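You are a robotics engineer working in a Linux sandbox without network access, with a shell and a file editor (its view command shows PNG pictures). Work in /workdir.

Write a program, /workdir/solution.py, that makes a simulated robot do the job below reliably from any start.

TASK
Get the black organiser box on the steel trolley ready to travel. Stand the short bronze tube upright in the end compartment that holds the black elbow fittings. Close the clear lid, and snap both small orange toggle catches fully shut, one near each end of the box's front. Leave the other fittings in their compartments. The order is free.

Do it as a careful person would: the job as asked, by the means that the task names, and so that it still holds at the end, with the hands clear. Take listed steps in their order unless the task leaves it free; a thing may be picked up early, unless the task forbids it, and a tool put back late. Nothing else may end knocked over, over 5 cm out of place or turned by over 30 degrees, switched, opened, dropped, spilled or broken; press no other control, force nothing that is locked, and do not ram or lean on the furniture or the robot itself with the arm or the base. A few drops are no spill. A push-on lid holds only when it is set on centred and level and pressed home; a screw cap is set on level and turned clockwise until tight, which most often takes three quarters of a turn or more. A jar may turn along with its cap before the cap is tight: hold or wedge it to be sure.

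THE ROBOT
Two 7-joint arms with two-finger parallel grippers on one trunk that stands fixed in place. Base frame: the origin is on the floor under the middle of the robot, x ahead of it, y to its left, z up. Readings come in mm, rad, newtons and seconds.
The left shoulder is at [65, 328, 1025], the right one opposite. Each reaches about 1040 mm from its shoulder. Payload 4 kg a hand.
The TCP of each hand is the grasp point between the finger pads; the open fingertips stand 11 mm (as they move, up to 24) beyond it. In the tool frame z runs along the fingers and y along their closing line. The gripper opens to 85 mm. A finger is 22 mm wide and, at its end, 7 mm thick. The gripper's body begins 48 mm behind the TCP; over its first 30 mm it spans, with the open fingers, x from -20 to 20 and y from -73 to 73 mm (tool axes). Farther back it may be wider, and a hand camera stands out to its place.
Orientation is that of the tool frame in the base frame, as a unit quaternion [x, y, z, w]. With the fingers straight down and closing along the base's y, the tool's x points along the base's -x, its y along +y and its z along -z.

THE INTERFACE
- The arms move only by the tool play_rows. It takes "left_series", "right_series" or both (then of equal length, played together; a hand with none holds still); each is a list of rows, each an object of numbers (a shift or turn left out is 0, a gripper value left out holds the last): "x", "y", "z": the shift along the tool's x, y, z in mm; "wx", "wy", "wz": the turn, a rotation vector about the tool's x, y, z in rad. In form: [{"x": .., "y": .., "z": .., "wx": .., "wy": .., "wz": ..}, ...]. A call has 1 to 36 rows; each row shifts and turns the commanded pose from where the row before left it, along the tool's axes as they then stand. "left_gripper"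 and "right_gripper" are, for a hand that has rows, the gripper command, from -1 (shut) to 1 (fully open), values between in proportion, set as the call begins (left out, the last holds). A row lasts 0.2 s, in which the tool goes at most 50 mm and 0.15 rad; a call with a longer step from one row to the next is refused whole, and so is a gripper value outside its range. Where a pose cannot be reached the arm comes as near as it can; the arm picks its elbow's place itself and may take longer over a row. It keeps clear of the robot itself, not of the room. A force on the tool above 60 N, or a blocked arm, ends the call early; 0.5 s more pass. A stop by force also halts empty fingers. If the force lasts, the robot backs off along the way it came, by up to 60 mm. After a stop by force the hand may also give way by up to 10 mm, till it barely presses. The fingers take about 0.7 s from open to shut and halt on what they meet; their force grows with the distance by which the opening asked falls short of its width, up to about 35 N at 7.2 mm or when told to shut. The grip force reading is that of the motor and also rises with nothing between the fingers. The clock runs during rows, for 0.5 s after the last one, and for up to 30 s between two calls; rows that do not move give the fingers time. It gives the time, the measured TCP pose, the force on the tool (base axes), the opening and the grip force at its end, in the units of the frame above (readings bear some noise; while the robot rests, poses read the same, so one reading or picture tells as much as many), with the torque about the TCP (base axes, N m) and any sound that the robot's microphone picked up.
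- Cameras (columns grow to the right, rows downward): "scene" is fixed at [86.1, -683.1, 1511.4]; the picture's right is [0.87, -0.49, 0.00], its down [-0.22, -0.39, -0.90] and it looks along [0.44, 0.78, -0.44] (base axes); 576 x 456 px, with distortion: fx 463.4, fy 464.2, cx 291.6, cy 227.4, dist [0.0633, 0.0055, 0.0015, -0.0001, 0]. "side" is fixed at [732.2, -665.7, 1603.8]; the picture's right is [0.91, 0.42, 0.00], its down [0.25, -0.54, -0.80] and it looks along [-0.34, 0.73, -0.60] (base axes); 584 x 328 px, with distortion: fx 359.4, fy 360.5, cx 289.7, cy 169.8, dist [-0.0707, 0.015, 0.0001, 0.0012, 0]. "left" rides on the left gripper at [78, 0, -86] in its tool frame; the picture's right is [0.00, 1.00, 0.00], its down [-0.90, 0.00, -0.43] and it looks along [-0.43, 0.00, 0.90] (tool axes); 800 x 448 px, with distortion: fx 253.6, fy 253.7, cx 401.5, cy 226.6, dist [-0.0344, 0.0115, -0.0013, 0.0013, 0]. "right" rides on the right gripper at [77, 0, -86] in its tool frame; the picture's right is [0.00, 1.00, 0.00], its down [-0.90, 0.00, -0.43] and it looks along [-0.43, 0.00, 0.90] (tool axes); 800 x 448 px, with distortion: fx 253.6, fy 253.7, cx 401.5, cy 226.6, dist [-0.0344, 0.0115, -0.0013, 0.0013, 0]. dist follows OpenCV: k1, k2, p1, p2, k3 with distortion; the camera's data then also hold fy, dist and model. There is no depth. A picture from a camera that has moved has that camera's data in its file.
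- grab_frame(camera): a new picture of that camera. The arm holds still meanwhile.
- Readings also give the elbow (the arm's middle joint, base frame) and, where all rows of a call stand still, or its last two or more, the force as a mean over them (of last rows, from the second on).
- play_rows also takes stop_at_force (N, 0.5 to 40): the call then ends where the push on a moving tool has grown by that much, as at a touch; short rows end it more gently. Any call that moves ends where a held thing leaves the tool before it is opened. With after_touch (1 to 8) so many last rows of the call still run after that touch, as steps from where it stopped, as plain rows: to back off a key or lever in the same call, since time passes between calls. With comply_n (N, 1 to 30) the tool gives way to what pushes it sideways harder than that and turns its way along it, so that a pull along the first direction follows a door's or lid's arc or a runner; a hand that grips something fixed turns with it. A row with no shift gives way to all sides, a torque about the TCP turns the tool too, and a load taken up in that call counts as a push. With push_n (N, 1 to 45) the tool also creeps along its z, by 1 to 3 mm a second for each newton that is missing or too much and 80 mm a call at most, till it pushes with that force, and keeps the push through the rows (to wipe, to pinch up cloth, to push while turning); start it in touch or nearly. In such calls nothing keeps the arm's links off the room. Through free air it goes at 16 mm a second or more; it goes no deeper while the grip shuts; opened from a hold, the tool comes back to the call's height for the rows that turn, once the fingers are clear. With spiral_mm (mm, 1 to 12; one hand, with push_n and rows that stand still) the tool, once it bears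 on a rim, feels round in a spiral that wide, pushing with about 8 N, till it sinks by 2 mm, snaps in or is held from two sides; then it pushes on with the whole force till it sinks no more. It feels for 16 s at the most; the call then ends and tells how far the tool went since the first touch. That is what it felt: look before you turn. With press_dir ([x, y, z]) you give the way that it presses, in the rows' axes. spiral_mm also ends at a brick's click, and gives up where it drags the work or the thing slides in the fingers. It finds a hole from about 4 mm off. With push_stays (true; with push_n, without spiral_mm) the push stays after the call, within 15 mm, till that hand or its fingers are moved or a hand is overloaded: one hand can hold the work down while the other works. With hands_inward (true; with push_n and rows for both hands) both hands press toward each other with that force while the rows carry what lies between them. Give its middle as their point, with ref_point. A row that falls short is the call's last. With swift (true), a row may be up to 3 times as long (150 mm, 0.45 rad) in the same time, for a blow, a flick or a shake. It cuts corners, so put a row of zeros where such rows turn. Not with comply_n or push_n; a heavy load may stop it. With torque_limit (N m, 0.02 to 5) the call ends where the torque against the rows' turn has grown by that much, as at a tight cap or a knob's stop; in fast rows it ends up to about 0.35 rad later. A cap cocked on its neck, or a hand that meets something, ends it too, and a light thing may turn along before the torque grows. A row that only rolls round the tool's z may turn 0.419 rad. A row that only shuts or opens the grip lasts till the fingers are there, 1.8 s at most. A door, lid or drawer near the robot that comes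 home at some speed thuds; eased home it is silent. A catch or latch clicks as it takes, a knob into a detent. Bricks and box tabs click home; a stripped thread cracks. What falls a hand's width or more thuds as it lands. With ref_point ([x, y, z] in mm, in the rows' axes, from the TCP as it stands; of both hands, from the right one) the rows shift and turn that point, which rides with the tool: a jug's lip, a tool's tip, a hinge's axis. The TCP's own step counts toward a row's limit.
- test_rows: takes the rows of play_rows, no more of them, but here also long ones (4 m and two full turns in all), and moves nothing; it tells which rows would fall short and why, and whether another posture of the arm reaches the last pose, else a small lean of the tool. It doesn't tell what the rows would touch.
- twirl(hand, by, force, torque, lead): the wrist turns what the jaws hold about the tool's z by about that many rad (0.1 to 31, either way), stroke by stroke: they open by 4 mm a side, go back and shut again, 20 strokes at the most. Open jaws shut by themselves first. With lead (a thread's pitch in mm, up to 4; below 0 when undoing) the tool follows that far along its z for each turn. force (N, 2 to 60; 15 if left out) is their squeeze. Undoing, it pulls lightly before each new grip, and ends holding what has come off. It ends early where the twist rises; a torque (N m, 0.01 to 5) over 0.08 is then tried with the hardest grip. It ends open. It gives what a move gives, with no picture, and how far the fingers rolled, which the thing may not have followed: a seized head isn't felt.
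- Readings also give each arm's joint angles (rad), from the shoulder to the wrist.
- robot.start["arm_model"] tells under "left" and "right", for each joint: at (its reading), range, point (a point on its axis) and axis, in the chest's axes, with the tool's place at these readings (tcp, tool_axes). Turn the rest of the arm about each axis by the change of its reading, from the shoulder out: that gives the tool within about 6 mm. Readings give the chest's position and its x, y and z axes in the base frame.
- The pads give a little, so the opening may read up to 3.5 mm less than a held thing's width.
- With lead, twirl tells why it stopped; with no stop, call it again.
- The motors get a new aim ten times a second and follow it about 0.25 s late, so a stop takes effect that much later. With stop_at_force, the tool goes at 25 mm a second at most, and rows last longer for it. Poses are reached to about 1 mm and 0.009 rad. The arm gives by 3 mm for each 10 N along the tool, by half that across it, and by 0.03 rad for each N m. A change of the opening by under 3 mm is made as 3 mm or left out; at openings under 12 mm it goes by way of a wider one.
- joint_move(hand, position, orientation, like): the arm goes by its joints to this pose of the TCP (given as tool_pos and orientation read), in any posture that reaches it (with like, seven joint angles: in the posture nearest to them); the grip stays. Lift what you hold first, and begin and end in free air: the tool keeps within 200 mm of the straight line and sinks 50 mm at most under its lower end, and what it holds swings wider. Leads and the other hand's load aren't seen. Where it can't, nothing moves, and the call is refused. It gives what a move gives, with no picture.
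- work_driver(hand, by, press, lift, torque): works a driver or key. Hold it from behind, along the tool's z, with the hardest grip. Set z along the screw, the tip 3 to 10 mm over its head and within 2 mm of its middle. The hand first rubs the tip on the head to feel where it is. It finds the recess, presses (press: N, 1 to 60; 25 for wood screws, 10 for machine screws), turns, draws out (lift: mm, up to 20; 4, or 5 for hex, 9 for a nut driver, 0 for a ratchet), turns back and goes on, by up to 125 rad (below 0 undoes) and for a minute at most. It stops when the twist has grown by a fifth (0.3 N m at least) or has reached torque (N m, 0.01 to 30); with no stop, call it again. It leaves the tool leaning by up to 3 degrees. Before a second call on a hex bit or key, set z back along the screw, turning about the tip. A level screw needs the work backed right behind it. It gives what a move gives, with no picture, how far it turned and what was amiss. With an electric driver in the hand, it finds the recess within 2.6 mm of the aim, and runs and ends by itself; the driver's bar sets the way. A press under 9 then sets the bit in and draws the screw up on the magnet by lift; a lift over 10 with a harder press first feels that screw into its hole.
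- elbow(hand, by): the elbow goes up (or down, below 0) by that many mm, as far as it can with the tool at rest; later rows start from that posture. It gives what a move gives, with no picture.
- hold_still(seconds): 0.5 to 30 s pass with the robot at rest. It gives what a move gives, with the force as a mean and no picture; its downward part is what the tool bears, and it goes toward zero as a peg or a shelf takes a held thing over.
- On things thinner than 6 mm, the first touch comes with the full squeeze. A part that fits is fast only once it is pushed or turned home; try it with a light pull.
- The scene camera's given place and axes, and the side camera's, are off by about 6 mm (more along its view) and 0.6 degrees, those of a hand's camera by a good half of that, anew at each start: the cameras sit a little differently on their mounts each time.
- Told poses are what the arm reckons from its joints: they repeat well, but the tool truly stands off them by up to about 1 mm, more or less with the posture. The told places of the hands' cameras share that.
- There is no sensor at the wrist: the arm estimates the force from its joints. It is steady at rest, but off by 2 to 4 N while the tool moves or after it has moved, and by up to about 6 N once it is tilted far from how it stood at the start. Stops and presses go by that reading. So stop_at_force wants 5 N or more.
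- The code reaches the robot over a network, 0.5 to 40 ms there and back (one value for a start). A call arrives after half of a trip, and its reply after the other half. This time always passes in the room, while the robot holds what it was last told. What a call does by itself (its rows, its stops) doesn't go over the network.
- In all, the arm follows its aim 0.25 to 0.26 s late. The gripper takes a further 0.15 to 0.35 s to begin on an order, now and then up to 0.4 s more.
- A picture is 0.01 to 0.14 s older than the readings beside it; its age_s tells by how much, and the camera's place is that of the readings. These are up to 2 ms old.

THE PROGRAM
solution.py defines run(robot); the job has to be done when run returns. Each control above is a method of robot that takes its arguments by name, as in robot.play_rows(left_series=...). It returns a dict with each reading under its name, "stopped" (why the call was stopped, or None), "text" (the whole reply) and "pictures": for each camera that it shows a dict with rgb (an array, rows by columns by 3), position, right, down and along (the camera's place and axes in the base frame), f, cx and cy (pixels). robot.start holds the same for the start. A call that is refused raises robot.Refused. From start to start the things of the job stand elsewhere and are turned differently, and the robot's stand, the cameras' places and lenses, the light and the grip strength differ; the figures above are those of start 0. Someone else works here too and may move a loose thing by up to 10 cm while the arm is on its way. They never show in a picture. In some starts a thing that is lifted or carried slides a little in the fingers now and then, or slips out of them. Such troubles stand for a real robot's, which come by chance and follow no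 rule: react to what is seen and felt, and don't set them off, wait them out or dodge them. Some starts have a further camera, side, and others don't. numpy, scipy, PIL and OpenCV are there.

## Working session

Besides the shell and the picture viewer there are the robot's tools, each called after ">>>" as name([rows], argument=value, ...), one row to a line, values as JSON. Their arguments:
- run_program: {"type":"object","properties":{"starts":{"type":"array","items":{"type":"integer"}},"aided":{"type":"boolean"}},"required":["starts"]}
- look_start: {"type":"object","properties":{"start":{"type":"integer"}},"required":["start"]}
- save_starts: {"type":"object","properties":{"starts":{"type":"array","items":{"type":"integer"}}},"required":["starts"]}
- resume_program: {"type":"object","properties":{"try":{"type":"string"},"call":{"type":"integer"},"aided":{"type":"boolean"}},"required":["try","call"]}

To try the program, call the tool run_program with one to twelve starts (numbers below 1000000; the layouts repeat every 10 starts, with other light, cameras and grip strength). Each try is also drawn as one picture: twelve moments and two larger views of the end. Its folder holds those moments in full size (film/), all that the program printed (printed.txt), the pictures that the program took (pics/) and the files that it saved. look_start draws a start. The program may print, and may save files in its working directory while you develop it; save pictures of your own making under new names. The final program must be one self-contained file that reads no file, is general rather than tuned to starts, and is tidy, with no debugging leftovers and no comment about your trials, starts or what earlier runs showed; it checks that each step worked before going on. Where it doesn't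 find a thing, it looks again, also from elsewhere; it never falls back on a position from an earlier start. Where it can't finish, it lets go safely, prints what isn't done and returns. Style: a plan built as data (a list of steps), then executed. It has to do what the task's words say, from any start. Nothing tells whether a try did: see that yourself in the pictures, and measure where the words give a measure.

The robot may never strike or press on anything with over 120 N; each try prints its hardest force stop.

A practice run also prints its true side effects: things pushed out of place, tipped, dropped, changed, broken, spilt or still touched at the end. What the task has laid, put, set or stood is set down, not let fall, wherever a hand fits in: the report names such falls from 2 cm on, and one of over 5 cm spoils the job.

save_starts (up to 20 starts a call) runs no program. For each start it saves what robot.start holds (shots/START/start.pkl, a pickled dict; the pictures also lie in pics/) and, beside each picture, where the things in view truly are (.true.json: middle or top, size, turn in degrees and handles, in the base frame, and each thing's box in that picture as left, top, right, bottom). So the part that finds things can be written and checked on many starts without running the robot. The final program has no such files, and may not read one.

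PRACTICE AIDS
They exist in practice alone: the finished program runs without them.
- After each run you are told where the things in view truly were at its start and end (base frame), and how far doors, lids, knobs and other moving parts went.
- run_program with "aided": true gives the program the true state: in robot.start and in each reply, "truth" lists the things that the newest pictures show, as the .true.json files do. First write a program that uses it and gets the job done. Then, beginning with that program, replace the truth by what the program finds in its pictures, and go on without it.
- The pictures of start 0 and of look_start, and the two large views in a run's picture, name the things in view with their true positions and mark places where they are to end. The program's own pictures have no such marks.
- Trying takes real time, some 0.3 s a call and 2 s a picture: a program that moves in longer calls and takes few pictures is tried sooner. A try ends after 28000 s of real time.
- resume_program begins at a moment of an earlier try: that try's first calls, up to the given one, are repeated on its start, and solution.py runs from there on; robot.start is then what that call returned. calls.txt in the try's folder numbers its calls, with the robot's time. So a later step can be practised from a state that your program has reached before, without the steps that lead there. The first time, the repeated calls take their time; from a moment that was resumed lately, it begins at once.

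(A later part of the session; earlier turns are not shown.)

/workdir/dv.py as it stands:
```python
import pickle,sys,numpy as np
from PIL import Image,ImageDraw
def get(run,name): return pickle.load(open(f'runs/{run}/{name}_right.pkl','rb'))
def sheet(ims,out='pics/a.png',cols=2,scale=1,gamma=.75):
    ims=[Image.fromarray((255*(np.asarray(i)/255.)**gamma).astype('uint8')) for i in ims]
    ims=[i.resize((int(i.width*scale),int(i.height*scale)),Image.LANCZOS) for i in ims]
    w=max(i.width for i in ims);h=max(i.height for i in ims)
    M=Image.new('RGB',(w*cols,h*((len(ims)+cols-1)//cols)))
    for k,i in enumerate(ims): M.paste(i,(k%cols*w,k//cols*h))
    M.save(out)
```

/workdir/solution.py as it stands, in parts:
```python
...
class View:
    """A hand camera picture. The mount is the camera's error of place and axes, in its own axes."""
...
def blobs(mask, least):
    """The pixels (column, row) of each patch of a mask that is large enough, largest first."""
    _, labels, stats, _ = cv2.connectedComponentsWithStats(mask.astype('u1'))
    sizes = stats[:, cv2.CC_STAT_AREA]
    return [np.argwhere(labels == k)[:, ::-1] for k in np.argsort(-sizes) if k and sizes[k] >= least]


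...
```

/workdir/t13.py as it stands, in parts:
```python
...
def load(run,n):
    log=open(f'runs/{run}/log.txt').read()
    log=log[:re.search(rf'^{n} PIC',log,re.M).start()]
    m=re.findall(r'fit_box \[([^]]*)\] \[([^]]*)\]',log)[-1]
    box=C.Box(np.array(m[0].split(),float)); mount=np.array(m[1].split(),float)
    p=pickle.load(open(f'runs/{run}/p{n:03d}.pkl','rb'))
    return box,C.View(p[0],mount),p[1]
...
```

>>> run_program(starts=[105,106,107,108,109])

```text
start 105: the program ran to its end; ended at 267 s after 142 calls; force stops 0; side effects: none; picture: runs/017_start105/film.png
truly, at the start (base frame, mm): bronze bush middle [546.0, 217.0, 931.0], turned -17.0 degrees; organiser box front compartment top [663.0, -238.0, 924.0], turned 5.0 degrees; organiser box lid middle [742.0, -120.0, 1076.0], turned to 75.0 degrees (shut 0.0, open 100.0); near organiser catch middle [538.0, -264.0, 957.0], turned to 45.0 degrees (shut 0.0, open 70.0); far organiser catch middle [516.0, -15.0, 957.0], turned to 45.0 degrees (shut 0.0, open 70.0); six millimetre elbow fitting middle [586.0, -264.0, 932.0], turned 1.0 degrees; six millimetre elbow fitting middle [583.0, -225.0, 932.0], turned 6.0 degrees; slot nut middle [582.0, -169.0, 928.0], turned 0.0 degrees; six millimetre elbow fitting middle [623.0, -220.0, 932.0], turned 6.0 degrees; slot nut middle [611.0, -165.0, 928.0], turned 10.0 degrees; six millimetre elbow fitting middle [665.0, -257.0, 932.0], turned 5.0 degrees; slot nut middle [641.0, -162.0, 928.0], turned 5.0 degrees; six millimetre push-in fitting middle [570.0, -59.0, 938.0], turned 7.0 degrees; organiser box middle [646.0, -129.0, 942.0], turned 5.0 degrees; six millimetre push-in fitting middle [621.0, -56.0, 938.0],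 turned 6.0 degrees; slot nut middle [700.0, -158.0, 928.0], turned 2.0 degrees
truly, at the end (base frame, mm): bronze bush middle [698.0, -221.0, 935.0], turned -51.0 degrees; organiser box front compartment top [663.0, -236.0, 924.0], turned 5.0 degrees; organiser box lid middle [654.0, -126.0, 973.0], turned to -0.0 degrees (shut 0.0, open 100.0); near organiser catch middle [549.0, -261.0, 970.0], turned to 0.0 degrees (shut 0.0, open 70.0); far organiser catch middle [528.0, -11.0, 970.0], turned to 0.0 degrees (shut 0.0, open 70.0); six millimetre elbow fitting middle [587.0, -262.0, 932.0], turned 1.0 degrees; slot nut middle [583.0, -167.0, 928.0], turned 0.0 degrees; slot nut middle [612.0, -163.0, 928.0], turned 9.0 degrees; six millimetre elbow fitting middle [666.0, -255.0, 932.0], turned 5.0 degrees; slot nut middle [642.0, -160.0, 928.0], turned 5.0 degrees; six millimetre push-in fitting middle [571.0, -57.0, 938.0], turned 6.0 degrees; organiser box middle [647.0, -127.0, 942.0], turned 5.0 degrees; six millimetre push-in fitting middle [623.0, -54.0, 938.0], turned 5.0 degrees; slot nut middle [701.0, -157.0, 928.0], turned 2.0 degrees; six millimetre elbow fitting middle [743.0, -250.0, 932.0], turned 3.0 degrees; six millimetre push-in fitting middle [648.0, -50.0, 938.0], turned 3.0 degrees
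truly, parts that move: organiser box lid turns from 0 (shut) to 100 (open) degrees: 75 at the start, -0 to 75 on the way, -0 at the end; near organiser catch turns from 0 (shut) to 70 (open) degrees: 45 at the start, -0 to 45.1 on the way, 0 at the end; far organiser catch turns from 0 (shut) to 70 (open) degrees: 45 at the start, -0 to 45.2 on the way, 0 at the end
find the compartment with the elbows: done
stand the tube in it: done
close the lid: done
snap the right catch: done
snap the left catch: done

start 106: the program ran to its end; ended at 305 s after 171 calls; force stops 0; side effects: none; picture: runs/017_start106/film.png
truly, at the start (base frame, mm): bronze bush middle [493.0, 298.0, 931.0], turned -159.0 degrees; organiser box front compartment top [570.0, -180.0, 924.0], turned 0.0 degrees; organiser box lid middle [659.0, -70.0, 1076.0], turned to 75.0 degrees (shut 0.0, open 100.0); near organiser catch middle [443.0, -195.0, 957.0], turned to 45.0 degrees (shut 0.0, open 70.0); far organiser catch middle [443.0, 55.0, 957.0], turned to 45.0 degrees (shut 0.0, open 70.0); six millimetre elbow fitting middle [491.0, -199.0, 932.0], turned -4.0 degrees; six millimetre elbow fitting middle [492.0, -160.0, 932.0], turned 0.0 degrees; six millimetre elbow fitting middle [532.0, -159.0, 932.0], turned 1.0 degrees; six millimetre elbow fitting middle [571.0, -199.0, 932.0], turned 0.0 degrees; slot nut middle [495.0, -104.0, 928.0], turned -5.0 degrees; slot nut middle [525.0, -103.0, 928.0], turned 4.0 degrees; slot nut middle [555.0, -103.0, 928.0], turned 0.0 degrees; six millimetre elbow fitting middle [647.0, -201.0, 932.0], turned -2.0 degrees; organiser box middle [563.0, -70.0, 942.0], turned 0.0 degrees; slot nut middle [614.0, -104.0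, 928.0], turned -3.0 degrees; six millimetre push-in fitting middle [493.0, 6.0, 938.0], turned 2.0 degrees
truly, at the end (base frame, mm): bronze bush middle [609.0, -168.0, 935.0], turned -180.0 degrees; organiser box front compartment top [573.0, -181.0, 924.0], turned 0.0 degrees; organiser box lid middle [573.0, -71.0, 973.0], turned to -0.0 degrees (shut 0.0, open 100.0); near organiser catch middle [457.0, -196.0, 970.0], turned to 0.0 degrees (shut 0.0, open 70.0); far organiser catch middle [457.0, 54.0, 970.0], turned to 0.0 degrees (shut 0.0, open 70.0); six millimetre elbow fitting middle [494.0, -200.0, 932.0], turned -4.0 degrees; six millimetre elbow fitting middle [495.0, -161.0, 932.0], turned 0.0 degrees; six millimetre elbow fitting middle [535.0, -160.0, 932.0], turned 1.0 degrees; six millimetre elbow fitting middle [574.0, -200.0, 932.0], turned 0.0 degrees; slot nut middle [498.0, -105.0, 928.0], turned -5.0 degrees; slot nut middle [528.0, -104.0, 928.0], turned 4.0 degrees; slot nut middle [558.0, -104.0, 928.0], turned 0.0 degrees; six millimetre elbow fitting middle [650.0, -201.0, 932.0], turned -2.0 degrees; organiser box middle [566.0, -71.0, 942.0], turned 0.0 degrees; slot nut middle [617.0, -105.0, 928.0], turned -3.0 degrees; slot nut middle [648.0, -104.0, 928.0], turned -1.0 degrees
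truly, parts that move: organiser box lid turns from 0 (shut) to 100 (open) degrees: 75 at the start, -0 to 75 on the way, -0 at the end; near organiser catch turns from 0 (shut) to 70 (open) degrees: 45 at the start, -0 to 45.1 on the way, 0 at the end; far organiser catch turns from 0 (shut) to 70 (open) degrees: 45 at the start, 0 to 45.2 on the way, 0 at the end
find the compartment with the elbows: done
stand the tube in it: the tube has been moved
stand the tube in it: done
close the lid: done
snap the right catch: done
snap the left catch: done

start 107: the program ran to its end; ended at 262 s after 143 calls; force stops 0; side effects: none; picture: runs/017_start107/film.png
truly, at the start (base frame, mm): bronze bush middle [514.0, 197.0, 931.0], turned -162.0 degrees; organiser box front compartment top [643.0, -242.0, 924.0], turned -1.0 degrees; organiser box lid middle [734.0, -134.0, 1076.0], turned to 75.0 degrees (shut 0.0, open 100.0); near organiser catch middle [516.0, -255.0, 957.0], turned to 45.0 degrees (shut 0.0, open 70.0); far organiser catch middle [520.0, -5.0, 957.0], turned to 45.0 degrees (shut 0.0, open 70.0); six millimetre elbow fitting middle [564.0, -260.0, 932.0], turned -5.0 degrees; six millimetre elbow fitting middle [565.0, -221.0, 932.0], turned -1.0 degrees; six millimetre elbow fitting middle [606.0, -221.0, 932.0], turned 0.0 degrees; slot nut middle [570.0, -165.0, 928.0], turned -6.0 degrees; six millimetre elbow fitting middle [643.0, -261.0, 932.0], turned -1.0 degrees; slot nut middle [599.0, -164.0, 928.0], turned 3.0 degrees; slot nut middle [630.0, -165.0, 928.0], turned -1.0 degrees; organiser box middle [638.0, -132.0, 942.0], turned -1.0 degrees; six millimetre push-in fitting middle [570.0, -55.0, 938.0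], turned 1.0 degrees; six millimetre elbow fitting middle [720.0, -264.0, 932.0], turned -3.0 degrees; slot nut middle [689.0, -167.0, 928.0], turned -4.0 degrees
truly, at the end (base frame, mm): bronze bush middle [682.0, -232.0, 935.0], turned 176.0 degrees; organiser box front compartment top [646.0, -243.0, 924.0], turned -1.0 degrees; organiser box lid middle [648.0, -133.0, 973.0], turned to -0.0 degrees (shut 0.0, open 100.0); near organiser catch middle [530.0, -256.0, 970.0], turned to 0.0 degrees (shut 0.0, open 70.0); far organiser catch middle [534.0, -6.0, 970.0], turned to 0.0 degrees (shut 0.0, open 70.0); six millimetre elbow fitting middle [567.0, -261.0, 932.0], turned -5.0 degrees; six millimetre elbow fitting middle [568.0, -222.0, 932.0], turned -1.0 degrees; six millimetre elbow fitting middle [608.0, -222.0, 932.0], turned 0.0 degrees; slot nut middle [572.0, -166.0, 928.0], turned -6.0 degrees; six millimetre elbow fitting middle [646.0, -263.0, 932.0], turned -1.0 degrees; slot nut middle [602.0, -166.0, 928.0], turned 3.0 degrees; slot nut middle [633.0, -166.0, 928.0], turned -1.0 degrees; organiser box middle [641.0, -133.0, 942.0], turned -1.0 degrees; six millimetre push-in fitting middle [572.0, -56.0, 938.0], turned 1.0 degrees; six millimetre elbow fitting middle [723.0, -265.0, 932.0], turned -3.0 degrees; slot nut middle [692.0, -168.0, 928.0], turned -4.0 degrees
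truly, parts that move: organiser box lid turns from 0 (shut) to 100 (open) degrees: 75 at the start, -0 to 75 on the way, -0 at the end; near organiser catch turns from 0 (shut) to 70 (open) degrees: 45 at the start, -0 to 45.1 on the way, 0 at the end; far organiser catch turns from 0 (shut) to 70 (open) degrees: 45 at the start, 0 to 45.2 on the way, 0 at the end
find the compartment with the elbows: done
stand the tube in it: done
close the lid: done
snap the right catch: done
snap the left catch: done

start 108: the program ran to its end; ended at 261 s after 141 calls; force stops 0; side effects: none; picture: runs/017_start108/film.png
truly, at the start (base frame, mm): bronze bush middle [584.0, 203.0, 931.0], turned -152.0 degrees; organiser box front compartment top [630.0, -154.0, 924.0], turned 0.0 degrees; organiser box lid middle [719.0, -44.0, 1076.0], turned to 75.0 degrees (shut 0.0, open 100.0); near organiser catch middle [503.0, -169.0, 957.0], turned to 45.0 degrees (shut 0.0, open 70.0); far organiser catch middle [503.0, 81.0, 957.0], turned to 45.0 degrees (shut 0.0, open 70.0); six millimetre elbow fitting middle [551.0, -173.0, 932.0], turned -4.0 degrees; six millimetre elbow fitting middle [552.0, -134.0, 932.0], turned 0.0 degrees; six millimetre elbow fitting middle [592.0, -133.0, 932.0], turned 1.0 degrees; six millimetre elbow fitting middle [631.0, -173.0, 932.0], turned 0.0 degrees; slot nut middle [555.0, -78.0, 928.0], turned -5.0 degrees; slot nut middle [585.0, -77.0, 928.0], turned 4.0 degrees; six millimetre push-in fitting middle [553.0, 32.0, 938.0], turned 2.0 degrees; slot nut middle [615.0, -77.0, 928.0], turned 0.0 degrees; six millimetre elbow fitting middle [707.0, -175.0, 932.0], turned -2.0 degrees; six millimetre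 push-in fitting middle [605.0, 30.0, 938.0], turned 1.0 degrees; organiser box middle [623.0, -44.0, 942.0], turned 0.0 degrees
truly, at the end (base frame, mm): bronze bush middle [666.0, -143.0, 935.0], turned 177.0 degrees; organiser box front compartment top [631.0, -154.0, 924.0], turned 0.0 degrees; organiser box lid middle [631.0, -44.0, 973.0], turned to -0.0 degrees (shut 0.0, open 100.0); near organiser catch middle [515.0, -169.0, 970.0], turned to 0.0 degrees (shut 0.0, open 70.0); far organiser catch middle [515.0, 81.0, 970.0], turned to 0.0 degrees (shut 0.0, open 70.0); six millimetre elbow fitting middle [552.0, -174.0, 932.0], turned -4.0 degrees; six millimetre elbow fitting middle [553.0, -135.0, 932.0], turned 0.0 degrees; six millimetre elbow fitting middle [593.0, -134.0, 932.0], turned 1.0 degrees; six millimetre elbow fitting middle [632.0, -174.0, 932.0], turned 0.0 degrees; slot nut middle [556.0, -79.0, 928.0], turned -5.0 degrees; slot nut middle [586.0, -78.0, 928.0], turned 4.0 degrees; slot nut middle [616.0, -77.0, 928.0], turned 0.0 degrees; six millimetre elbow fitting middle [708.0, -175.0, 932.0], turned -2.0 degrees; organiser box middle [624.0, -44.0, 942.0], turned 0.0 degrees
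truly, parts that move: organiser box lid turns from 0 (shut) to 100 (open) degrees: 75 at the start, -0 to 75 on the way, -0 at the end; near organiser catch turns from 0 (shut) to 70 (open) degrees: 45 at the start, -0 to 45.1 on the way, 0 at the end; far organiser catch turns from 0 (shut) to 70 (open) degrees: 45 at the start, -0 to 45.2 on the way, 0 at the end
find the compartment with the elbows: done
stand the tube in it: done
close the lid: done
snap the right catch: done
snap the left catch: done

start 109: the program ran to its end; ended at 269 s after 145 calls; force stops 0; side effects: none; picture: runs/017_start109/film.png
truly, at the start (base frame, mm): bronze bush middle [654.0, 116.0, 931.0], turned 108.0 degrees; organiser box front compartment top [600.0, -265.0, 924.0], turned -6.0 degrees; organiser box lid middle [700.0, -165.0, 1076.0], turned to 75.0 degrees (shut 0.0, open 100.0); near organiser catch middle [472.0, -268.0, 957.0], turned to 45.0 degrees (shut 0.0, open 70.0); far organiser catch middle [497.0, -19.0, 957.0], turned to 45.0 degrees (shut 0.0, open 70.0); six millimetre elbow fitting middle [520.0, -277.0, 932.0], turned -10.0 degrees; six millimetre elbow fitting middle [524.0, -238.0, 932.0], turned -5.0 degrees; six millimetre elbow fitting middle [564.0, -241.0, 932.0], turned -5.0 degrees; slot nut middle [533.0, -182.0, 928.0], turned -11.0 degrees; six millimetre elbow fitting middle [599.0, -285.0, 932.0], turned -6.0 degrees; slot nut middle [563.0, -184.0, 928.0], turned -1.0 degrees; slot nut middle [593.0, -187.0, 928.0], turned -6.0 degrees; organiser box middle [604.0, -155.0, 942.0], turned -6.0 degrees; six millimetre elbow fitting middle [675.0, -294.0, 932.0], turned -8.0 degrees; six millimetre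 push-in fitting middle [542.0, -73.0, 938.0], turned -4.0 degrees; slot nut middle [652.0, -194.0, 928.0], turned -9.0 degrees
truly, at the end (base frame, mm): bronze bush middle [643.0, -272.0, 935.0], turned 107.0 degrees; organiser box front compartment top [603.0, -266.0, 924.0], turned -6.0 degrees; organiser box lid middle [614.0, -157.0, 973.0], turned to -0.0 degrees (shut 0.0, open 100.0); near organiser catch middle [486.0, -269.0, 970.0], turned to 0.0 degrees (shut 0.0, open 70.0); far organiser catch middle [512.0, -21.0, 970.0], turned to 0.0 degrees (shut 0.0, open 70.0); six millimetre elbow fitting middle [523.0, -277.0, 932.0], turned -10.0 degrees; six millimetre elbow fitting middle [527.0, -238.0, 932.0], turned -5.0 degrees; six millimetre elbow fitting middle [568.0, -242.0, 932.0], turned -5.0 degrees; slot nut middle [537.0, -183.0, 928.0], turned -11.0 degrees; six millimetre elbow fitting middle [602.0, -286.0, 932.0], turned -6.0 degrees; slot nut middle [566.0, -185.0, 928.0], turned -1.0 degrees; slot nut middle [596.0, -188.0, 928.0], turned -6.0 degrees; organiser box middle [607.0, -156.0, 942.0], turned -6.0 degrees; six millimetre elbow fitting middle [678.0, -295.0, 932.0], turned -8.0 degrees; six millimetre push-in fitting middle [546.0, -73.0, 938.0], turned -4.0 degrees; slot nut middle [655.0, -195.0, 928.0], turned -9.0 degrees
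truly, parts that move: organiser box lid turns from 0 (shut) to 100 (open) degrees: 75 at the start, -0 to 75 on the way, -0 at the end; near organiser catch turns from 0 (shut) to 70 (open) degrees: 45 at the start, -0 to 45.1 on the way, 0 at the end; far organiser catch turns from 0 (shut) to 70 (open) degrees: 45 at the start, -0 to 45.2 on the way, 0 at the end
find the compartment with the elbows: done
stand the tube in it: done
close the lid: done
snap the right catch: done
snap the left catch: done
```

```bash
cd /workdir; sed -n 520,1010p solution.py
```

```text
    def make_ready(self, side):
        """Go to the ready pose by the joints, if a way is found; that undoes any drift of the elbow and the wrist."""
        place, axes = READY[side]
        for _ in range(6):
            with suppress(self.robot.Refused):
                self.reply = self.robot.joint_move(hand=HANDS[side], position=place.tolist(), like=BENT_ARM,
                                                   orientation=Rotation.from_matrix(axes).as_quat().tolist())
                break
        self.told[side] = self.pose(side)

    def picture(self):
        return self.robot.grab_frame(camera=HANDS[RIGHT])['pictures'][HANDS[RIGHT]]


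# --------------------------------------------------------------------------------------------- job

# Viewpoints of the right hand as (place, yaw, tilt): in the base frame for a search ...
OVERVIEWS = ((390, -70, 1210), 0, 35), ((400, 130, 1210), 20, 35), ((390, -260, 1210), -10, 35)
# ... and in the box frame once the box has been seen.
SURVEY = ((-125, -80, 190), 45, 25), ((-125, 80, 190), -40, 25), ((-190, 0, 130), 0, 50)
FRONT = (-200, 0, 190), 0, 35
OVER_CATCHES = (-175, 0, 120), 0, 25
OVER_LID = (-125, 0, 300), 0, 42
SEARCH = ((-150, 170, 200), 20, 35), ((-150, 0, 170), 0, 30), ((-150, -170, 200), -10, 35)

SHOULDERS = {side: np.array([65., side * 328., 1025.]) for side in HANDS}
WIDE, AROUND_TUBE, OFF_TUBE, ON_TUBE, AROUND_LID = 85, 40, 36, 26, 34  # openings of the fingers
HOLDING = 16, 35  # range of the opening with the tube between the pads
CARRY_HEIGHT = 75  # of the fingertips over the trolley; the tube's foot then clears the walls and catches
YAWS = np.arange(-90, 91, 15)  # from which the right hand may come at the tube, against the box's own
TILTS = 55, 40, 25, 10, 0, -12, -25  # of a hand that turns the tube up; below 0 the camera hangs low
SHUT_ANGLE = 4  # a catch that has not snapped springs back farther than this


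def grasp(tube, axes, level=0):
    """The tool pose with the fingertips just off the ground, and the pads at this level of a lying tube's axis."""
    ahead, lean = np.cross(axes[:, 1], UP), axes[:, 2] * (1, 1, 0)
    ground = tube.middle - TUBE_HEIGHT / 2 * UP + (level - TUBE_HEIGHT / 2) * (tube.axis @ ahead) * ahead
    return tips_at(ground + 4 * UP + FINGER_WIDTH / 2 * (lean + np.linalg.norm(lean) * UP), axes, ON_TUBE)


def stretch(hand, pose):
    """How far the wrist is from its shoulder, as a share of the arm's length."""
    return np.linalg.norm(pose[0] - 310 * pose[1][:, 2] - SHOULDERS[hand]) / 735


def lopsidedness(axis):
    """How far off upright a tube with this axis is; a little does not count, as it settles when let go."""
    return max(off_upright(axis), 15)


class Job:
    """What is known of the scene, and the actions and checks that the plan is made of."""

    def __init__(self, robot):
        self.arms = Arms(robot)
        self.mount = np.zeros(6)
        self.box = self.lid = None
        self.side = None  # the end of the box with the elbows
        self.bench = None  # a free place beside the box, and the things around it
        self.held = {}  # the tube in the frame of the hand that has it
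        self.failed = []  # tool poses at which the fingers did not get hold of the tube

    # Looking

    def look(self, *way):
        if way:
            self.arms.move(RIGHT, way)
        return View(self.arms.picture(), self.mount)

    def viewpoint(self, box, place, yaw, tilt):
        return box.at(*place), aim(box.yaw + yaw, tilt)

    def locate_box(self):
        """Find the box, its catches and its lid afresh. The first time, also calibrate the camera."""
        first = self.box is None
        searches = [(np.array(place, float), aim(yaw, tilt)) for place, yaw, tilt in OVERVIEWS]
        for pose in searches if first else [self.viewpoint(self.box, *FRONT)] + searches:
            views = [self.look(pose)]
            rough = guess_box(views[0], None if first else self.box.origin[2])
            if rough is None:
                continue
            views += [self.look(self.viewpoint(rough, *point)) for point in (SURVEY if first else [OVER_CATCHES])]
            covered = lid_covers(views[0], rough)
            box, mount, support = fit_box(views, rough, self.mount, calibrate=first, body=not covered)
            if support > 0.5:
                self.box, self.mount = box, mount
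                if covered or not self.lid:
                    self.lid = 0 if covered else lid_angle(views, box)
                return
        raise Trouble('the box was not found')

    def look_into(self, side):
        return self.look(self.viewpoint(self.box, (-135, side * 105, 160), 0, 27))

    def clutter(self, view):
        return clutter(view, self.box.origin[2] + np.array([8, 19, 30]))

    def obstacles(self, *more):
        return cKDTree(np.vstack([self.box.solid_points(self.lid), *more]))

    # Getting about

    def route(self, hand, goal, opening, *then):
        """A clear way in reach to the goal and on, straight or round the front of the lid; or None."""
        start, obstacles = self.arms.told[hand], self.obstacles()
        least = np.clip(min(clearance(obstacles, pose, opening) for pose in (start, goal)) - 2, 3, 15)
        (x0, y0, z0), (x1, y1, z1) = (self.box.local(pose[0]) for pose in (start, goal))
        height = max(z0, z1)
        lane = [(self.box.at(min(x0, -80), y0, height), start[1]),
                (self.box.at(-80, (y0 + y1) / 2, height + 10), aim(self.box.yaw, 25)),
                (self.box.at(min(x1, -80), y1, height), goal[1])]
        for way in ([goal], lane + [goal]):
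            clear = all(clearance(obstacles, pose, opening) > least for pose in poses_along(start, way, 15))
            if clear and self.arms.reaches(hand, way + list(then)):
                return way
        return None

    def travel(self, hand, goal, opening):
        """Take the hand to the goal, calmly if it carries the tube."""
        way = self.route(hand, goal, opening)
        if not way:
            raise Trouble(f'there is no clear way for the {HANDS[hand]} hand')
        self.arms.move(hand, way, step=15 if hand in self.held else 30)

    def withdraw(self, hand):
        """Go up and back toward the robot, out from under the open lid, and take up the ready posture."""
        place, axes = self.arms.told[hand]
        if self.box and np.linalg.norm(place - READY[hand][0]) > 20:
            x, y, z = self.box.local(place)
            out = [(self.box.at(ahead, y, max(z, 90)), axes) for ahead in (x, min(x, -80))] if self.lid else []
            out.append((self.box.at(min(x, -190), y, max(z, 170)), axes))
            home = [*out, READY[hand]]
            self.arms.move(hand, home if self.arms.reaches(hand, home) else out, exact=False)
        self.arms.make_ready(hand)

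    def get_ready(self):
        """Empty the hands and take them clear, with the right one open and ready to look."""
        for hand in list(self.held):
            if self.arms.reading(hand, 'opening') > HOLDING[0]:
                self.put_on_bench(hand)
        self.held.clear()
        for hand in HANDS:
            self.withdraw(hand)
        self.arms.move(LEFT, [ASIDE])
        self.arms.grip(RIGHT, WIDE)

    def hands_are_empty(self):
        return not self.held

    # The compartment

    def find_compartment(self):
        self.get_ready()
        self.locate_box()
        for point in (FRONT, *SEARCH):
            self.side = self.side or elbow_side(self.look(self.viewpoint(self.box, *point)), self.box)
            if self.side:
                return

    def knows_compartment(self):
        return self.side is not None

    def free_spot(self, contents, tilt):
        """The place in the elbows' compartment with the most room for the tube and the hand, in the box frame."""
        obstacles, axes = self.obstacles(contents), aim(self.box.yaw, tilt)

        def room(foot):
            for_tube = obstacles.query(foot + np.outer((5, 15), UP))[0].min() - FLANGE_RADIUS
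            pose = grasp(Tube(foot + TUBE_HEIGHT / 2 * UP, UP), axes)
            for_hand = min(clearance(obstacles, shifted(pose, rise * UP), OFF_TUBE) for rise in (0, 30))
            return min(for_tube, 2 * for_hand)

        spots = [self.box.at(x, self.side * y, FLOOR) for x in range(-81, 82, 3) for y in range(80, 141, 3)]
        best = max(spots, key=room)
        if room(best) < 2:
            raise Trouble('there is no room for the tube among the elbows')
        return self.box.local(best)

    # Finding the tube

    def find_tube(self):
        """Where the tube roughly is. The first sight of it also gives a free place on its side of the box."""
        for point in SEARCH:
            view = self.look(self.viewpoint(self.box, *point))
            tube = see_tube([view], self.box)
            if tube and self.bench is None:
                around, side = self.clutter(view), np.sign(self.box.local(tube.middle)[1])
                spots = [self.box.at(x, side * y, 0) for x in range(-50, 21, 10) for y in range(215, 246, 5)]
                self.bench = spots[np.argmax(self.obstacles(around).query(spots)[0])], around
            if tube:
                return tube
        raise Trouble('the tube was not found')

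    def look_at_tube(self, tube, back, rise):
        """Look down on the tube from the most comfortable side that is clear and in reach."""
        obstacles, best_yaw = self.obstacles(), (bearing(tube.middle - SHOULDERS[RIGHT]) + self.box.yaw) / 2
        sides = sorted(itertools.product(self.box.yaw + YAWS, (40, 50, 30)),
                       key=lambda side: abs(side[0] - best_yaw) + 2.5 * abs(side[1] - 42))
        for (yaw, tilt), farther in itertools.product(sides, (0, 40)):
            pose = tips_at(tube.middle - (back + farther) * heading(yaw) + rise * UP, aim(yaw, tilt), WIDE)
            if clearance(obstacles, pose, WIDE) > 12 and (way := self.route(RIGHT, pose, WIDE)):
                return self.look(*way)
        raise Trouble('the tube is out of reach')

    def inspect_tube(self, rough):
        """How the tube rests and what is around it, from two close views."""
        views = [self.look_at_tube(rough, 80, 105)]
        if first := see_tube(views, self.box):
            views.append(self.look_at_tube(first, 25, 70))
            tube = see_tube(views, self.box, RESTING_AXES)
            if tube and np.linalg.norm(tube.middle - first.middle) < 16:
                return tube, self.clutter(views[0])
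        raise Trouble('the tube is no longer where it was seen')

    def in_place(self, tube):
        in_compartment = self.box.contains(tube.middle) and self.side * self.box.local(tube.middle)[1] > DIVIDER_Y
        return in_compartment and off_upright(tube.axis) == 0

    # Handling the tube

    def hover(self, pose):
        """The same pose with the fingertips at carrying height."""
        tips = pose[0] + finger_reach(ON_TUBE) * pose[1][:, 2]
        return shifted(pose, (CARRY_HEIGHT - self.box.local(tips)[2]) * UP)

    def choose(self, options, around, least_room):
        """The hand and pose of the best option (cost, hand, pose) in reach, or None.

        A tight fit, an awkward posture and the likeness to a grip that has failed add to the cost.
        """
        obstacles, ranked = self.obstacles(around), []
        for cost, hand, pose in options:
            room = min(clearance(obstacles, shifted(pose, rise * UP), AROUND_TUBE) for rise in (0, 15, 30, 60))
            cost += np.interp(room, (-4, 0, 3, 7), (170, 70, 25, 0))
            cost += 50 * sum(angle_between(axes, pose[1]) < 18 and np.linalg.norm((place - pose[0])[:2]) < 7
                             for place, axes in self.failed)
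            cost += 50 * abs(stretch(hand, pose) - 0.72) + 0.1 * angle_between(self.arms.told[hand][1], pose[1])
            if room > least_room and stretch(hand, pose) < 0.99:
                ranked.append((cost, hand, pose))
        for _, hand, pose in sorted(ranked, key=lambda option: option[0]):
            if self.route(hand, self.hover(pose), AROUND_TUBE, pose):
                return hand, pose
        return None

    def follow(self, pose, tube, leeway):
        """Look once more at the tube before the right hand. Gives the pose and the tube, set right if need be."""
        seen = see_tube([self.look()], self.box)
        if seen is None or np.linalg.norm(seen.middle - tube.middle) > leeway:
            raise Trouble('the tube has been moved')
        return shifted(pose, seen.middle - tube.middle), seen

    def pick_tube(self, hand, pose, tube, watch):
        """Come down on the tube as far as the fingers get, take it and lift it. With watch, look on the way."""
        self.arms.grip(hand, AROUND_TUBE)
        self.travel(hand, self.hover(pose), AROUND_TUBE)
        try:
            if self.arms.move(hand, [shifted(pose, 30 * UP)], step=4, touch=10):
                self.failed.append(pose)
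                raise Trouble('the fingers met something on their way to the tube')
            if watch:
                pose, tube = self.follow(pose, tube, leeway=10)
            if self.arms.move(hand, [shifted(pose, 26 * UP), pose], step=4, touch=9):
                pose = shifted(pose, (self.arms.pose(hand)[0] - pose[0] + 2) * UP)
            if watch:
                pose, tube = self.follow(pose, tube, leeway=5)
            self.arms.move(hand, [pose])
            self.arms.grip(hand, 0)
            if not HOLDING[0] < self.arms.reading(hand, 'opening') < HOLDING[1]:
                self.arms.grip(hand, AROUND_TUBE)
                self.failed.append(pose)
                raise Trouble('the fingers missed the tube')
            self.held[hand] = Tube((tube.middle - pose[0]) @ pose[1], tube.axis @ pose[1])
        finally:
            self.arms.move(hand, [self.hover(pose)], step=15)

    def resting(self, hand, foot, axes):
        """The tool pose at which the held tube, or else a fingertip, comes down with the tube over this foot."""
        tube = Tube(*(axes @ vector for vector in self.held[hand]))
        fingertips = corners([(-FINGER_WIDTH / 2, FINGER_WIDTH / 2), [0], [finger_reach(ON_TUBE)]]) @ axes.T
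        return foot - np.r_[tube.middle[:2], np.vstack([fingertips, *tube_parts(tube)])[:, 2].min()], axes

    def set_down(self, hand, pose, above, opening, leeway):
        """From above, lower the held tube by touch; let go if that is within the leeway of the pose, and rise."""
        try:
            self.arms.move(hand, [shifted(pose, 30 * UP)], step=10)
            if not self.arms.move(hand, [shifted(pose, 10 * UP)], step=4, touch=12):
                self.arms.move(hand, [shifted(pose, -35 * UP)], step=1.5, touch=8)
            if self.arms.pose(hand)[0][2] > pose[0][2] + leeway:
                raise Trouble('the tube met something above its place')
            self.arms.grip(hand, opening)
            del self.held[hand]
        finally:
            self.arms.move(hand, [shifted(pose, 30 * UP), above], step=10)

    def put_on_bench(self, hand):
        """Set the held tube down beside the box, turned as near to upright as the hand can."""
        foot, around = self.bench
        options = [(2 * lopsidedness(axes @ self.held[hand].axis), hand, self.resting(hand, foot, axes))
                   for axes in itertools.starmap(aim, itertools.product(range(-150, 151, 30), TILTS))]
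        if not (choice := self.choose(options, around, least_room=0)):
            raise Trouble('there is no room to set the tube down')
        self.travel(hand, self.hover(choice[1]), AROUND_TUBE)
        self.set_down(hand, choice[1], self.hover(choice[1]), AROUND_TUBE, leeway=30)

    def turn_up(self, tube, around):
        """Take a tube that has fallen over or is hard to get at, with either hand, and put it on the bench."""
        def prospect(axes):
            return min(lopsidedness(aim(0, tilt) @ (tube.axis @ axes)) for tilt in TILTS)

        yaws, levels = range(0, 360, 15), [0]
        if abs(tube.axis[2]) < 0.5:
            yaws, levels = bearing(tube.axis) + corners([range(0, 360, 90), (0, -12, 12)]).sum(1), [0, 9, 18]
        options = [(prospect(axes) + 2 * level, hand, grasp(tube, axes, level)) for hand in HANDS for level in levels
                   for axes in itertools.starmap(aim, itertools.product(yaws, TILTS))]
        self.withdraw(RIGHT)
        if not (choice := self.choose(options, around, least_room=-3.5)):
            raise Trouble('the fingers have no room at the tube')
        self.pick_tube(*choice, tube, watch=False)
        self.put_on_bench(choice[0])

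    def stand_tube(self):
        self.locate_box()
        contents = clutter(self.look_into(self.side), self.box.origin[2] + np.array([10, 20]))
        tube, around = self.inspect_tube(self.find_tube())
        if self.in_place(tube):
            return
        options = [(tilt, RIGHT, grasp(tube, aim(yaw, tilt))) for yaw in self.box.yaw + YAWS for tilt in (30, 40, 50)]
        if off_upright(tube.axis) or not (choice := self.choose(options, around, least_room=0)):
            self.turn_up(tube, around)
            raise Trouble('it had to be turned up or brought into the open first')
        tilt = off_upright(-choice[1][1][:, 2])
        spot = self.free_spot(contents, tilt)
        self.pick_tube(*choice, tube, watch=True)
        self.put_in_box(spot, tilt)

    def put_in_box(self, spot, tilt):
        """Bring the tube before its spot, make sure that the box still stands where it stood, and set it in."""
        def above():
            return tips_at(self.box.at(spot[0] - 25, spot[1], CARRY_HEIGHT), aim(self.box.yaw, tilt))

        self.travel(RIGHT, above(), OFF_TUBE)
        box, _, support = fit_box([self.look()], self.box, self.mount)
        if support < 0.6 or np.linalg.norm(box.origin - self.box.origin) > 6:
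            self.locate_box()
            self.travel(RIGHT, above(), OFF_TUBE)
        pose = self.resting(RIGHT, self.box.world(spot), aim(self.box.yaw, tilt))
        self.set_down(RIGHT, pose, above(), OFF_TUBE, leeway=12)

    def tube_stands(self):
        self.arms.grip(RIGHT, WIDE)
        rough = see_tube([self.look_into(self.side)], self.box)
        return bool(rough) and self.in_place(self.inspect_tube(rough)[0])

    # The lid

    def astride_lid(self, angle):
        """The tool pose with a finger on either face of the lid's front edge."""
        tilt = np.interp(angle, (5, 75), (55, 28))
        edge = self.box.on_lid(angle, (-204, 0, 6.5 - 0.13 * (90 - angle - tilt)))
        return tips_at(edge, aim(self.box.yaw, tilt, roll=-90), AROUND_LID)

    def close_lid(self):
        """Lead the lid down between the fingers, and draw the lower one out when it is all but shut."""
        self.withdraw(RIGHT)
        self.arms.grip(RIGHT, WIDE)
        self.locate_box()
        if self.lid == 0:
            return
        self.lid = lid_angle([self.look(self.viewpoint(self.box, *OVER_LID))], self.box)
        box, top = self.box, self.astride_lid(self.lid)
        over = shifted(top, -50 * top[1][:, 2])
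        self.arms.move(RIGHT, [(box.at(-150, 0, box.local(over[0])[2]), aim(box.yaw, 35, roll=-45)), over])
        try:
            if self.arms.move(RIGHT, [top], step=5, touch=12):
                raise Trouble('the fingers met the edge of the lid')
            self.arms.grip(RIGHT, AROUND_LID)
            self.arms.move(RIGHT, [self.astride_lid(a) for a in np.linspace(self.lid, 6, 32)[1:]], exact=False)
            low = self.astride_lid(6)
            self.arms.move(RIGHT, [shifted(low, box.axes @ d) for d in ((-9, 0, -4), (-22, 0, -10))], step=1.5)
        finally:
            place, axes = self.arms.told[RIGHT]
            self.arms.move(RIGHT, [(place - 45 * axes[:, 2], axes)])

    def lid_is_shut(self):
        """Look, then press the lid's front home and feel how high it lies."""
        self.withdraw(RIGHT)
        self.arms.grip(RIGHT, WIDE)
        self.locate_box()
        if self.lid != 0:
            return False
        above, near, home = (tips_at(self.box.at(-80, -27, LID_TOP + z), aim(self.box.yaw, 20)) for z in (70, 14, -4))
        self.arms.grip(RIGHT, 0)
        self.arms.move(RIGHT, [above])
        if not self.arms.move(RIGHT, [near], step=5, touch=12):
            self.arms.move(RIGHT, [home], step=1.5, touch=10)
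        height = self.box.local(self.arms.tips(RIGHT))[2] - LID_TOP
        self.arms.move(RIGHT, [above])
        return height < 8

    # The catches

    def brace(self, side, tilt, press, rise):
        """The tool pose with the shut fingers hooked over the lid's back edge, behind this side's catch."""
        axes = aim(self.box.yaw, tilt)
        return tips_at(self.box.at(HINGE[0] - press, side * CATCH_Y, LID_TOP + rise) + axes @ (11.5, 0, 21), axes)

    def snap_catch(self, side):
        """Brace the box from behind with this side's hand, and push the catch home with the other."""
        box, holder, pusher = self.box, side, -side
        for hand in HANDS:
            self.withdraw(hand)
            self.arms.grip(hand, 0)
        tilt = next((tilt for tilt in (20, 30) if self.arms.reaches(holder, [self.brace(side, tilt, -30, 50)])), 40)
        holding, pushing = aim(box.yaw, tilt), aim(box.yaw + side * 90, 35)

        def behind(press, rise=0):
            return self.brace(side, tilt, press, rise)

        def before(angle, press, rise=0):
            x, _, z = box.local(box.on_catch(side, angle, (-12, 0, 33)))
            return tips_at(box.at(x - 7.5 + press, side * 130, z - 11 + rise), pushing)

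        ajar = max(box.catch[side], 10)
        hold_way = [(box.at(-100, side * 200, 170), holding), behind(-5, 50)]
        push_way = [(box.at(-190, pusher * 160, 150), aim(box.yaw + side * 30, 25)), (box.at(-190, 0, 150), pushing),
                    before(ajar, -18, 50)]
        self.arms.move(holder, hold_way)
        self.arms.move(pusher, push_way)
        try:
            if (self.arms.move(holder, [behind(-5)], step=5, touch=12)
                    or self.arms.move(pusher, [before(ajar, -18)], step=5, touch=12)):
                raise Trouble('a hand met something on its way to the box')
            self.arms.move(holder, [behind(3)], step=2, exact=False)
            self.arms.move(pusher, [before(a, 0) for a in np.linspace(ajar, 10, 6)], step=3, exact=False)
            for press in range(0, 34, 3):
                self.arms.move_both({pusher: before(0, press), holder: behind(3 + press)}, 3)
                if self.arms.heard('click') or np.linalg.norm(self.arms.reading(pusher, 'force')) > 48:
                    break
            self.arms.move_both({pusher: before(0, -4), holder: behind(-1)}, 6)
        finally:
            self.arms.move_both({pusher: before(ajar, -18), holder: behind(-12)}, 5)
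            self.arms.move(pusher, [*push_way[::-1], READY[pusher]])
            self.arms.move(holder, [behind(-12, 50), hold_way[0], READY[holder]])

    def catch_is_shut(self, side):
        self.arms.grip(RIGHT, WIDE)
        self.locate_box()
        return self.lid == 0 and self.box.catch[side] < SHUT_ANGLE


# -------------------------------------------------------------------------------------------- plan

Step = namedtuple('Step', 'name action check arguments tries')

PLAN = [
    Step('find the compartment with the elbows', Job.find_compartment, Job.knows_compartment, (), 3),
    Step('stand the tube in it', Job.stand_tube, Job.tube_stands, (), 12),
    Step('close the lid', Job.close_lid, Job.lid_is_shut, (), 3),
    Step('snap the right catch', Job.snap_catch, Job.catch_is_shut, (RIGHT,), 3),
    Step('snap the left catch', Job.snap_catch, Job.catch_is_shut, (LEFT,), 3),
]
CLEAR_AWAY = Step('take the hands clear', Job.get_ready, Job.hands_are_empty, (), 3)


def carry_out(job, step):
    for attempt in range(step.tries):
        try:
            if attempt:
                job.get_ready()
            step.action(job, *step.arguments)
            if step.check(job, *step.arguments):
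                return True
            raise Trouble('the check failed')
        except (Trouble, job.arms.robot.Refused) as trouble:
            print(f'{step.name}: {trouble}')
    return False


def run(robot):
    job = Job(robot)
    steps = list(PLAN)
    while steps and carry_out(job, steps[0]):
        print(f'{steps.pop(0).name}: done')
    if not carry_out(job, CLEAR_AWAY):
        steps.append(CLEAR_AWAY)
    if steps:
        print('Not done: ' + '; '.join(step.name for step in steps))
```

```bash
cd /workdir; cmp solution.py solution_v3.py && echo same; for r in runs/016_* runs/017_*; do echo "== $r"; cat $r/printed.txt | grep -v ': done$' | head -5; done; ls runs/017_start106 runs/017_start106/film
```

```text
same
== runs/016_start100
== runs/016_start101
== runs/016_start102
== runs/016_start103
stand the tube in it: stopped in row 4 (right hand): the held thing left the tool; the commanded pose is now the measured one
== runs/016_start104
stand the tube in it: the tube is no longer where it was seen
== runs/017_start105
== runs/017_start106
stand the tube in it: the tube has been moved
== runs/017_start107
== runs/017_start108
== runs/017_start109
runs/017_start106:
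calls.txt
film
film.png
pics
printed.txt
solution.py

runs/017_start106/film:
00_0s.png
01_22s.png
02_42s.png
03_64s.png
04_84s.png
05_110s.png
06_133s.png
07_158s.png
08_187s.png
09_222s.png
10_263s.png
11_305s.png
```

View /workdir/runs/017_start106/film.png

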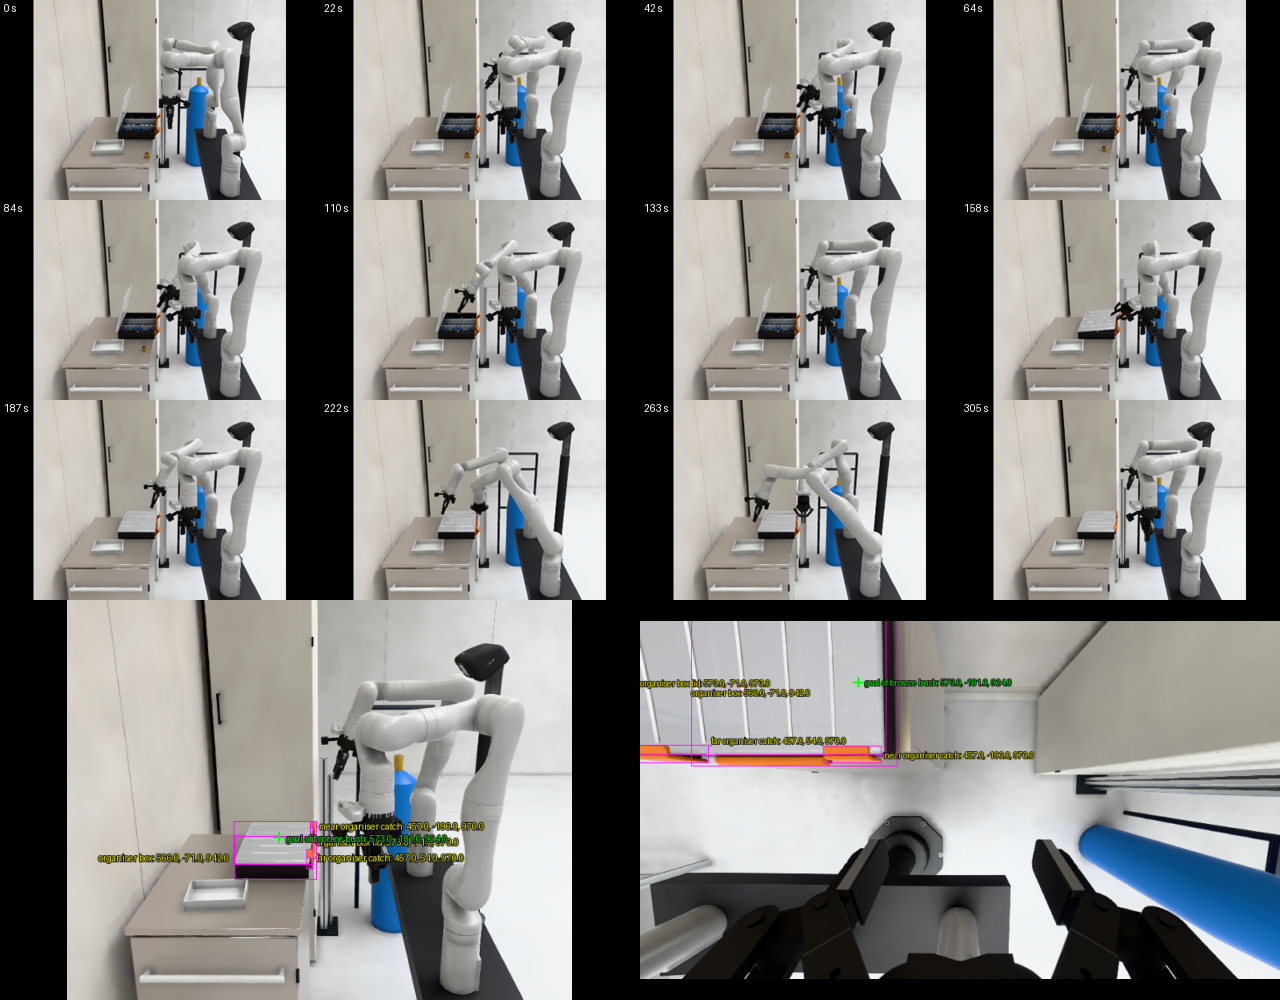

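```bash
cd /workdir; ls runs/017_start105/pics | head -60; grep -n "grab_frame" runs/017_start105/calls.txt | head -30; cat v2.py
```

```text
000_left.json
000_left.png
000_right.json
000_right.png
000_scene.json
000_scene.png
000_side.json
000_side.png
009_right.json
009_right.png
011_right.json
011_right.png
014_right.json
014_right.png
016_right.json
016_right.png
019_right.json
019_right.png
021_right.json
021_right.png
023_right.json
023_right.png
026_right.json
026_right.png
028_right.json
028_right.png
032_right.json
032_right.png
035_right.json
035_right.png
042_right.json
042_right.png
045_right.json
045_right.png
052_right.json
052_right.png
062_right.json
062_right.png
065_right.json
065_right.png
069_right.json
069_right.png
076_right.json
076_right.png
078_right.json
078_right.png
081_right.json
081_right.png
096_right.json
096_right.png
099_right.json
099_right.png
134_right.json
134_right.png
136_right.json
136_right.png
163_right.json
163_right.png
165_right.json
165_right.png
6:6 23.6 s grab_frame
8:8 26.7 s grab_frame
10:10 30.4 s grab_frame
12:12 32.8 s grab_frame
14:14 35.6 s grab_frame
16:16 36.9 s grab_frame
18:18 38.5 s grab_frame
20:20 40.7 s grab_frame
22:22 43.7 s grab_frame
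25:25 46.1 s grab_frame
28:28 47.8 s grab_frame
34:34 57.0 s grab_frame
36:36 59.8 s grab_frame
42:42 71.5 s grab_frame
50:50 86.1 s grab_frame
53:53 88.0 s grab_frame
56:56 89.7 s grab_frame
62:62 99.3 s grab_frame
64:64 100.9 s grab_frame
66:66 103.7 s grab_frame
78:78 135.3 s grab_frame
80:80 137.0 s grab_frame
109:109 204.2 s grab_frame
111:111 205.9 s grab_frame
134:134 257.7 s grab_frame
136:136 259.4 s grab_frame
import pickle,sys,numpy as np
from dv import sheet
ims=[]
for a in sys.argv[1:]:
    run,n=a.split(':')
    ims.append(pickle.load(open(f'runs/{run}/p{int(n):03d}.pkl','rb'))[0]['rgb'][:300])
sheet(ims,cols=2)
```

```bash
cd /workdir; cat > endcheck.py <<'EOF'
"""Montage of the last close look at the tube in the box, for each given run."""
import sys, glob, json, re, os
import numpy as np, cv2
from PIL import Image
import solution as S
tiles=[]
for run in sys.argv[1:]:
    best=None
    for j in sorted(glob.glob(f'{run}/pics/*_right.json'))[1:]:
        d=json.load(open(j)); d=d.get('camera',d)
        pos=np.array(d['position'])
        rgb=np.array(Image.open(j[:-5]+'.png').convert('RGB'))
        pic=dict(d,rgb=rgb)
        v=S.View(pic,np.zeros(6))
        bl=S.blobs(v.bronze[:245],150)
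        if bl and pos[2]<1125 and pos[1]<-60:
            c=bl[0].mean(0).astype(int)
            best=(j,rgb,c)
    j,rgb,c=best
    pad=np.pad(rgb,((100,100),(100,100),(0,0)))
    crop=pad[c[1]+100-60:c[1]+100+60,c[0]+100-70:c[0]+100+70]
    crop=cv2.resize(crop,None,fx=2,fy=2,interpolation=cv2.INTER_CUBIC)
    cv2.putText(crop,run.split('start')[-1]+' '+os.path.basename(j)[:3],(4,18),0,0.6,(255,255,0),2)
    tiles.append(crop)
while len(tiles)%5: tiles.append(np.zeros_like(tiles[0]))
Image.fromarray(np.vstack([np.hstack(tiles[i:i+5]) for i in range(0,len(tiles),5)])).save('pics/ends.png')
EOF
cat runs/017_start105/pics/069_right.json | head -c 700; echo; python endcheck.py runs/016_* runs/017_*
```

```text
{"position": [669.8, -227.3, 1127.3], "right": [0.0829, -0.9965, -0.0055], "down": [-0.9649, -0.0789, -0.2507], "along": [0.2494, 0.0261, -0.968], "f": 253.6, "cx": 401.5, "cy": 226.6, "fy": 253.7, "dist": [-0.0344, 0.0115, -0.0013, 0.0013, 0], "model": "radial", "age_s": 0.096}Traceback (most recent call last):
  File "/workdir/endcheck.py", line 19, in <module>
    j,rgb,c=best
    ^^^^^^^
TypeError: cannot unpack non-iterable NoneType object
```

```bash
cd /workdir; sed -i 's/pos\[2\]<1125 and pos\[1\]<-60/pos[2]<1135 and pos[1]<-60 and pos[0]>540/' endcheck.py; python endcheck.py runs/016_* runs/017_*
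```

```text
Traceback (most recent call last):
  File "/workdir/endcheck.py", line 19, in <module>
    j,rgb,c=best
    ^^^^^^^
TypeError: cannot unpack non-iterable NoneType object
```

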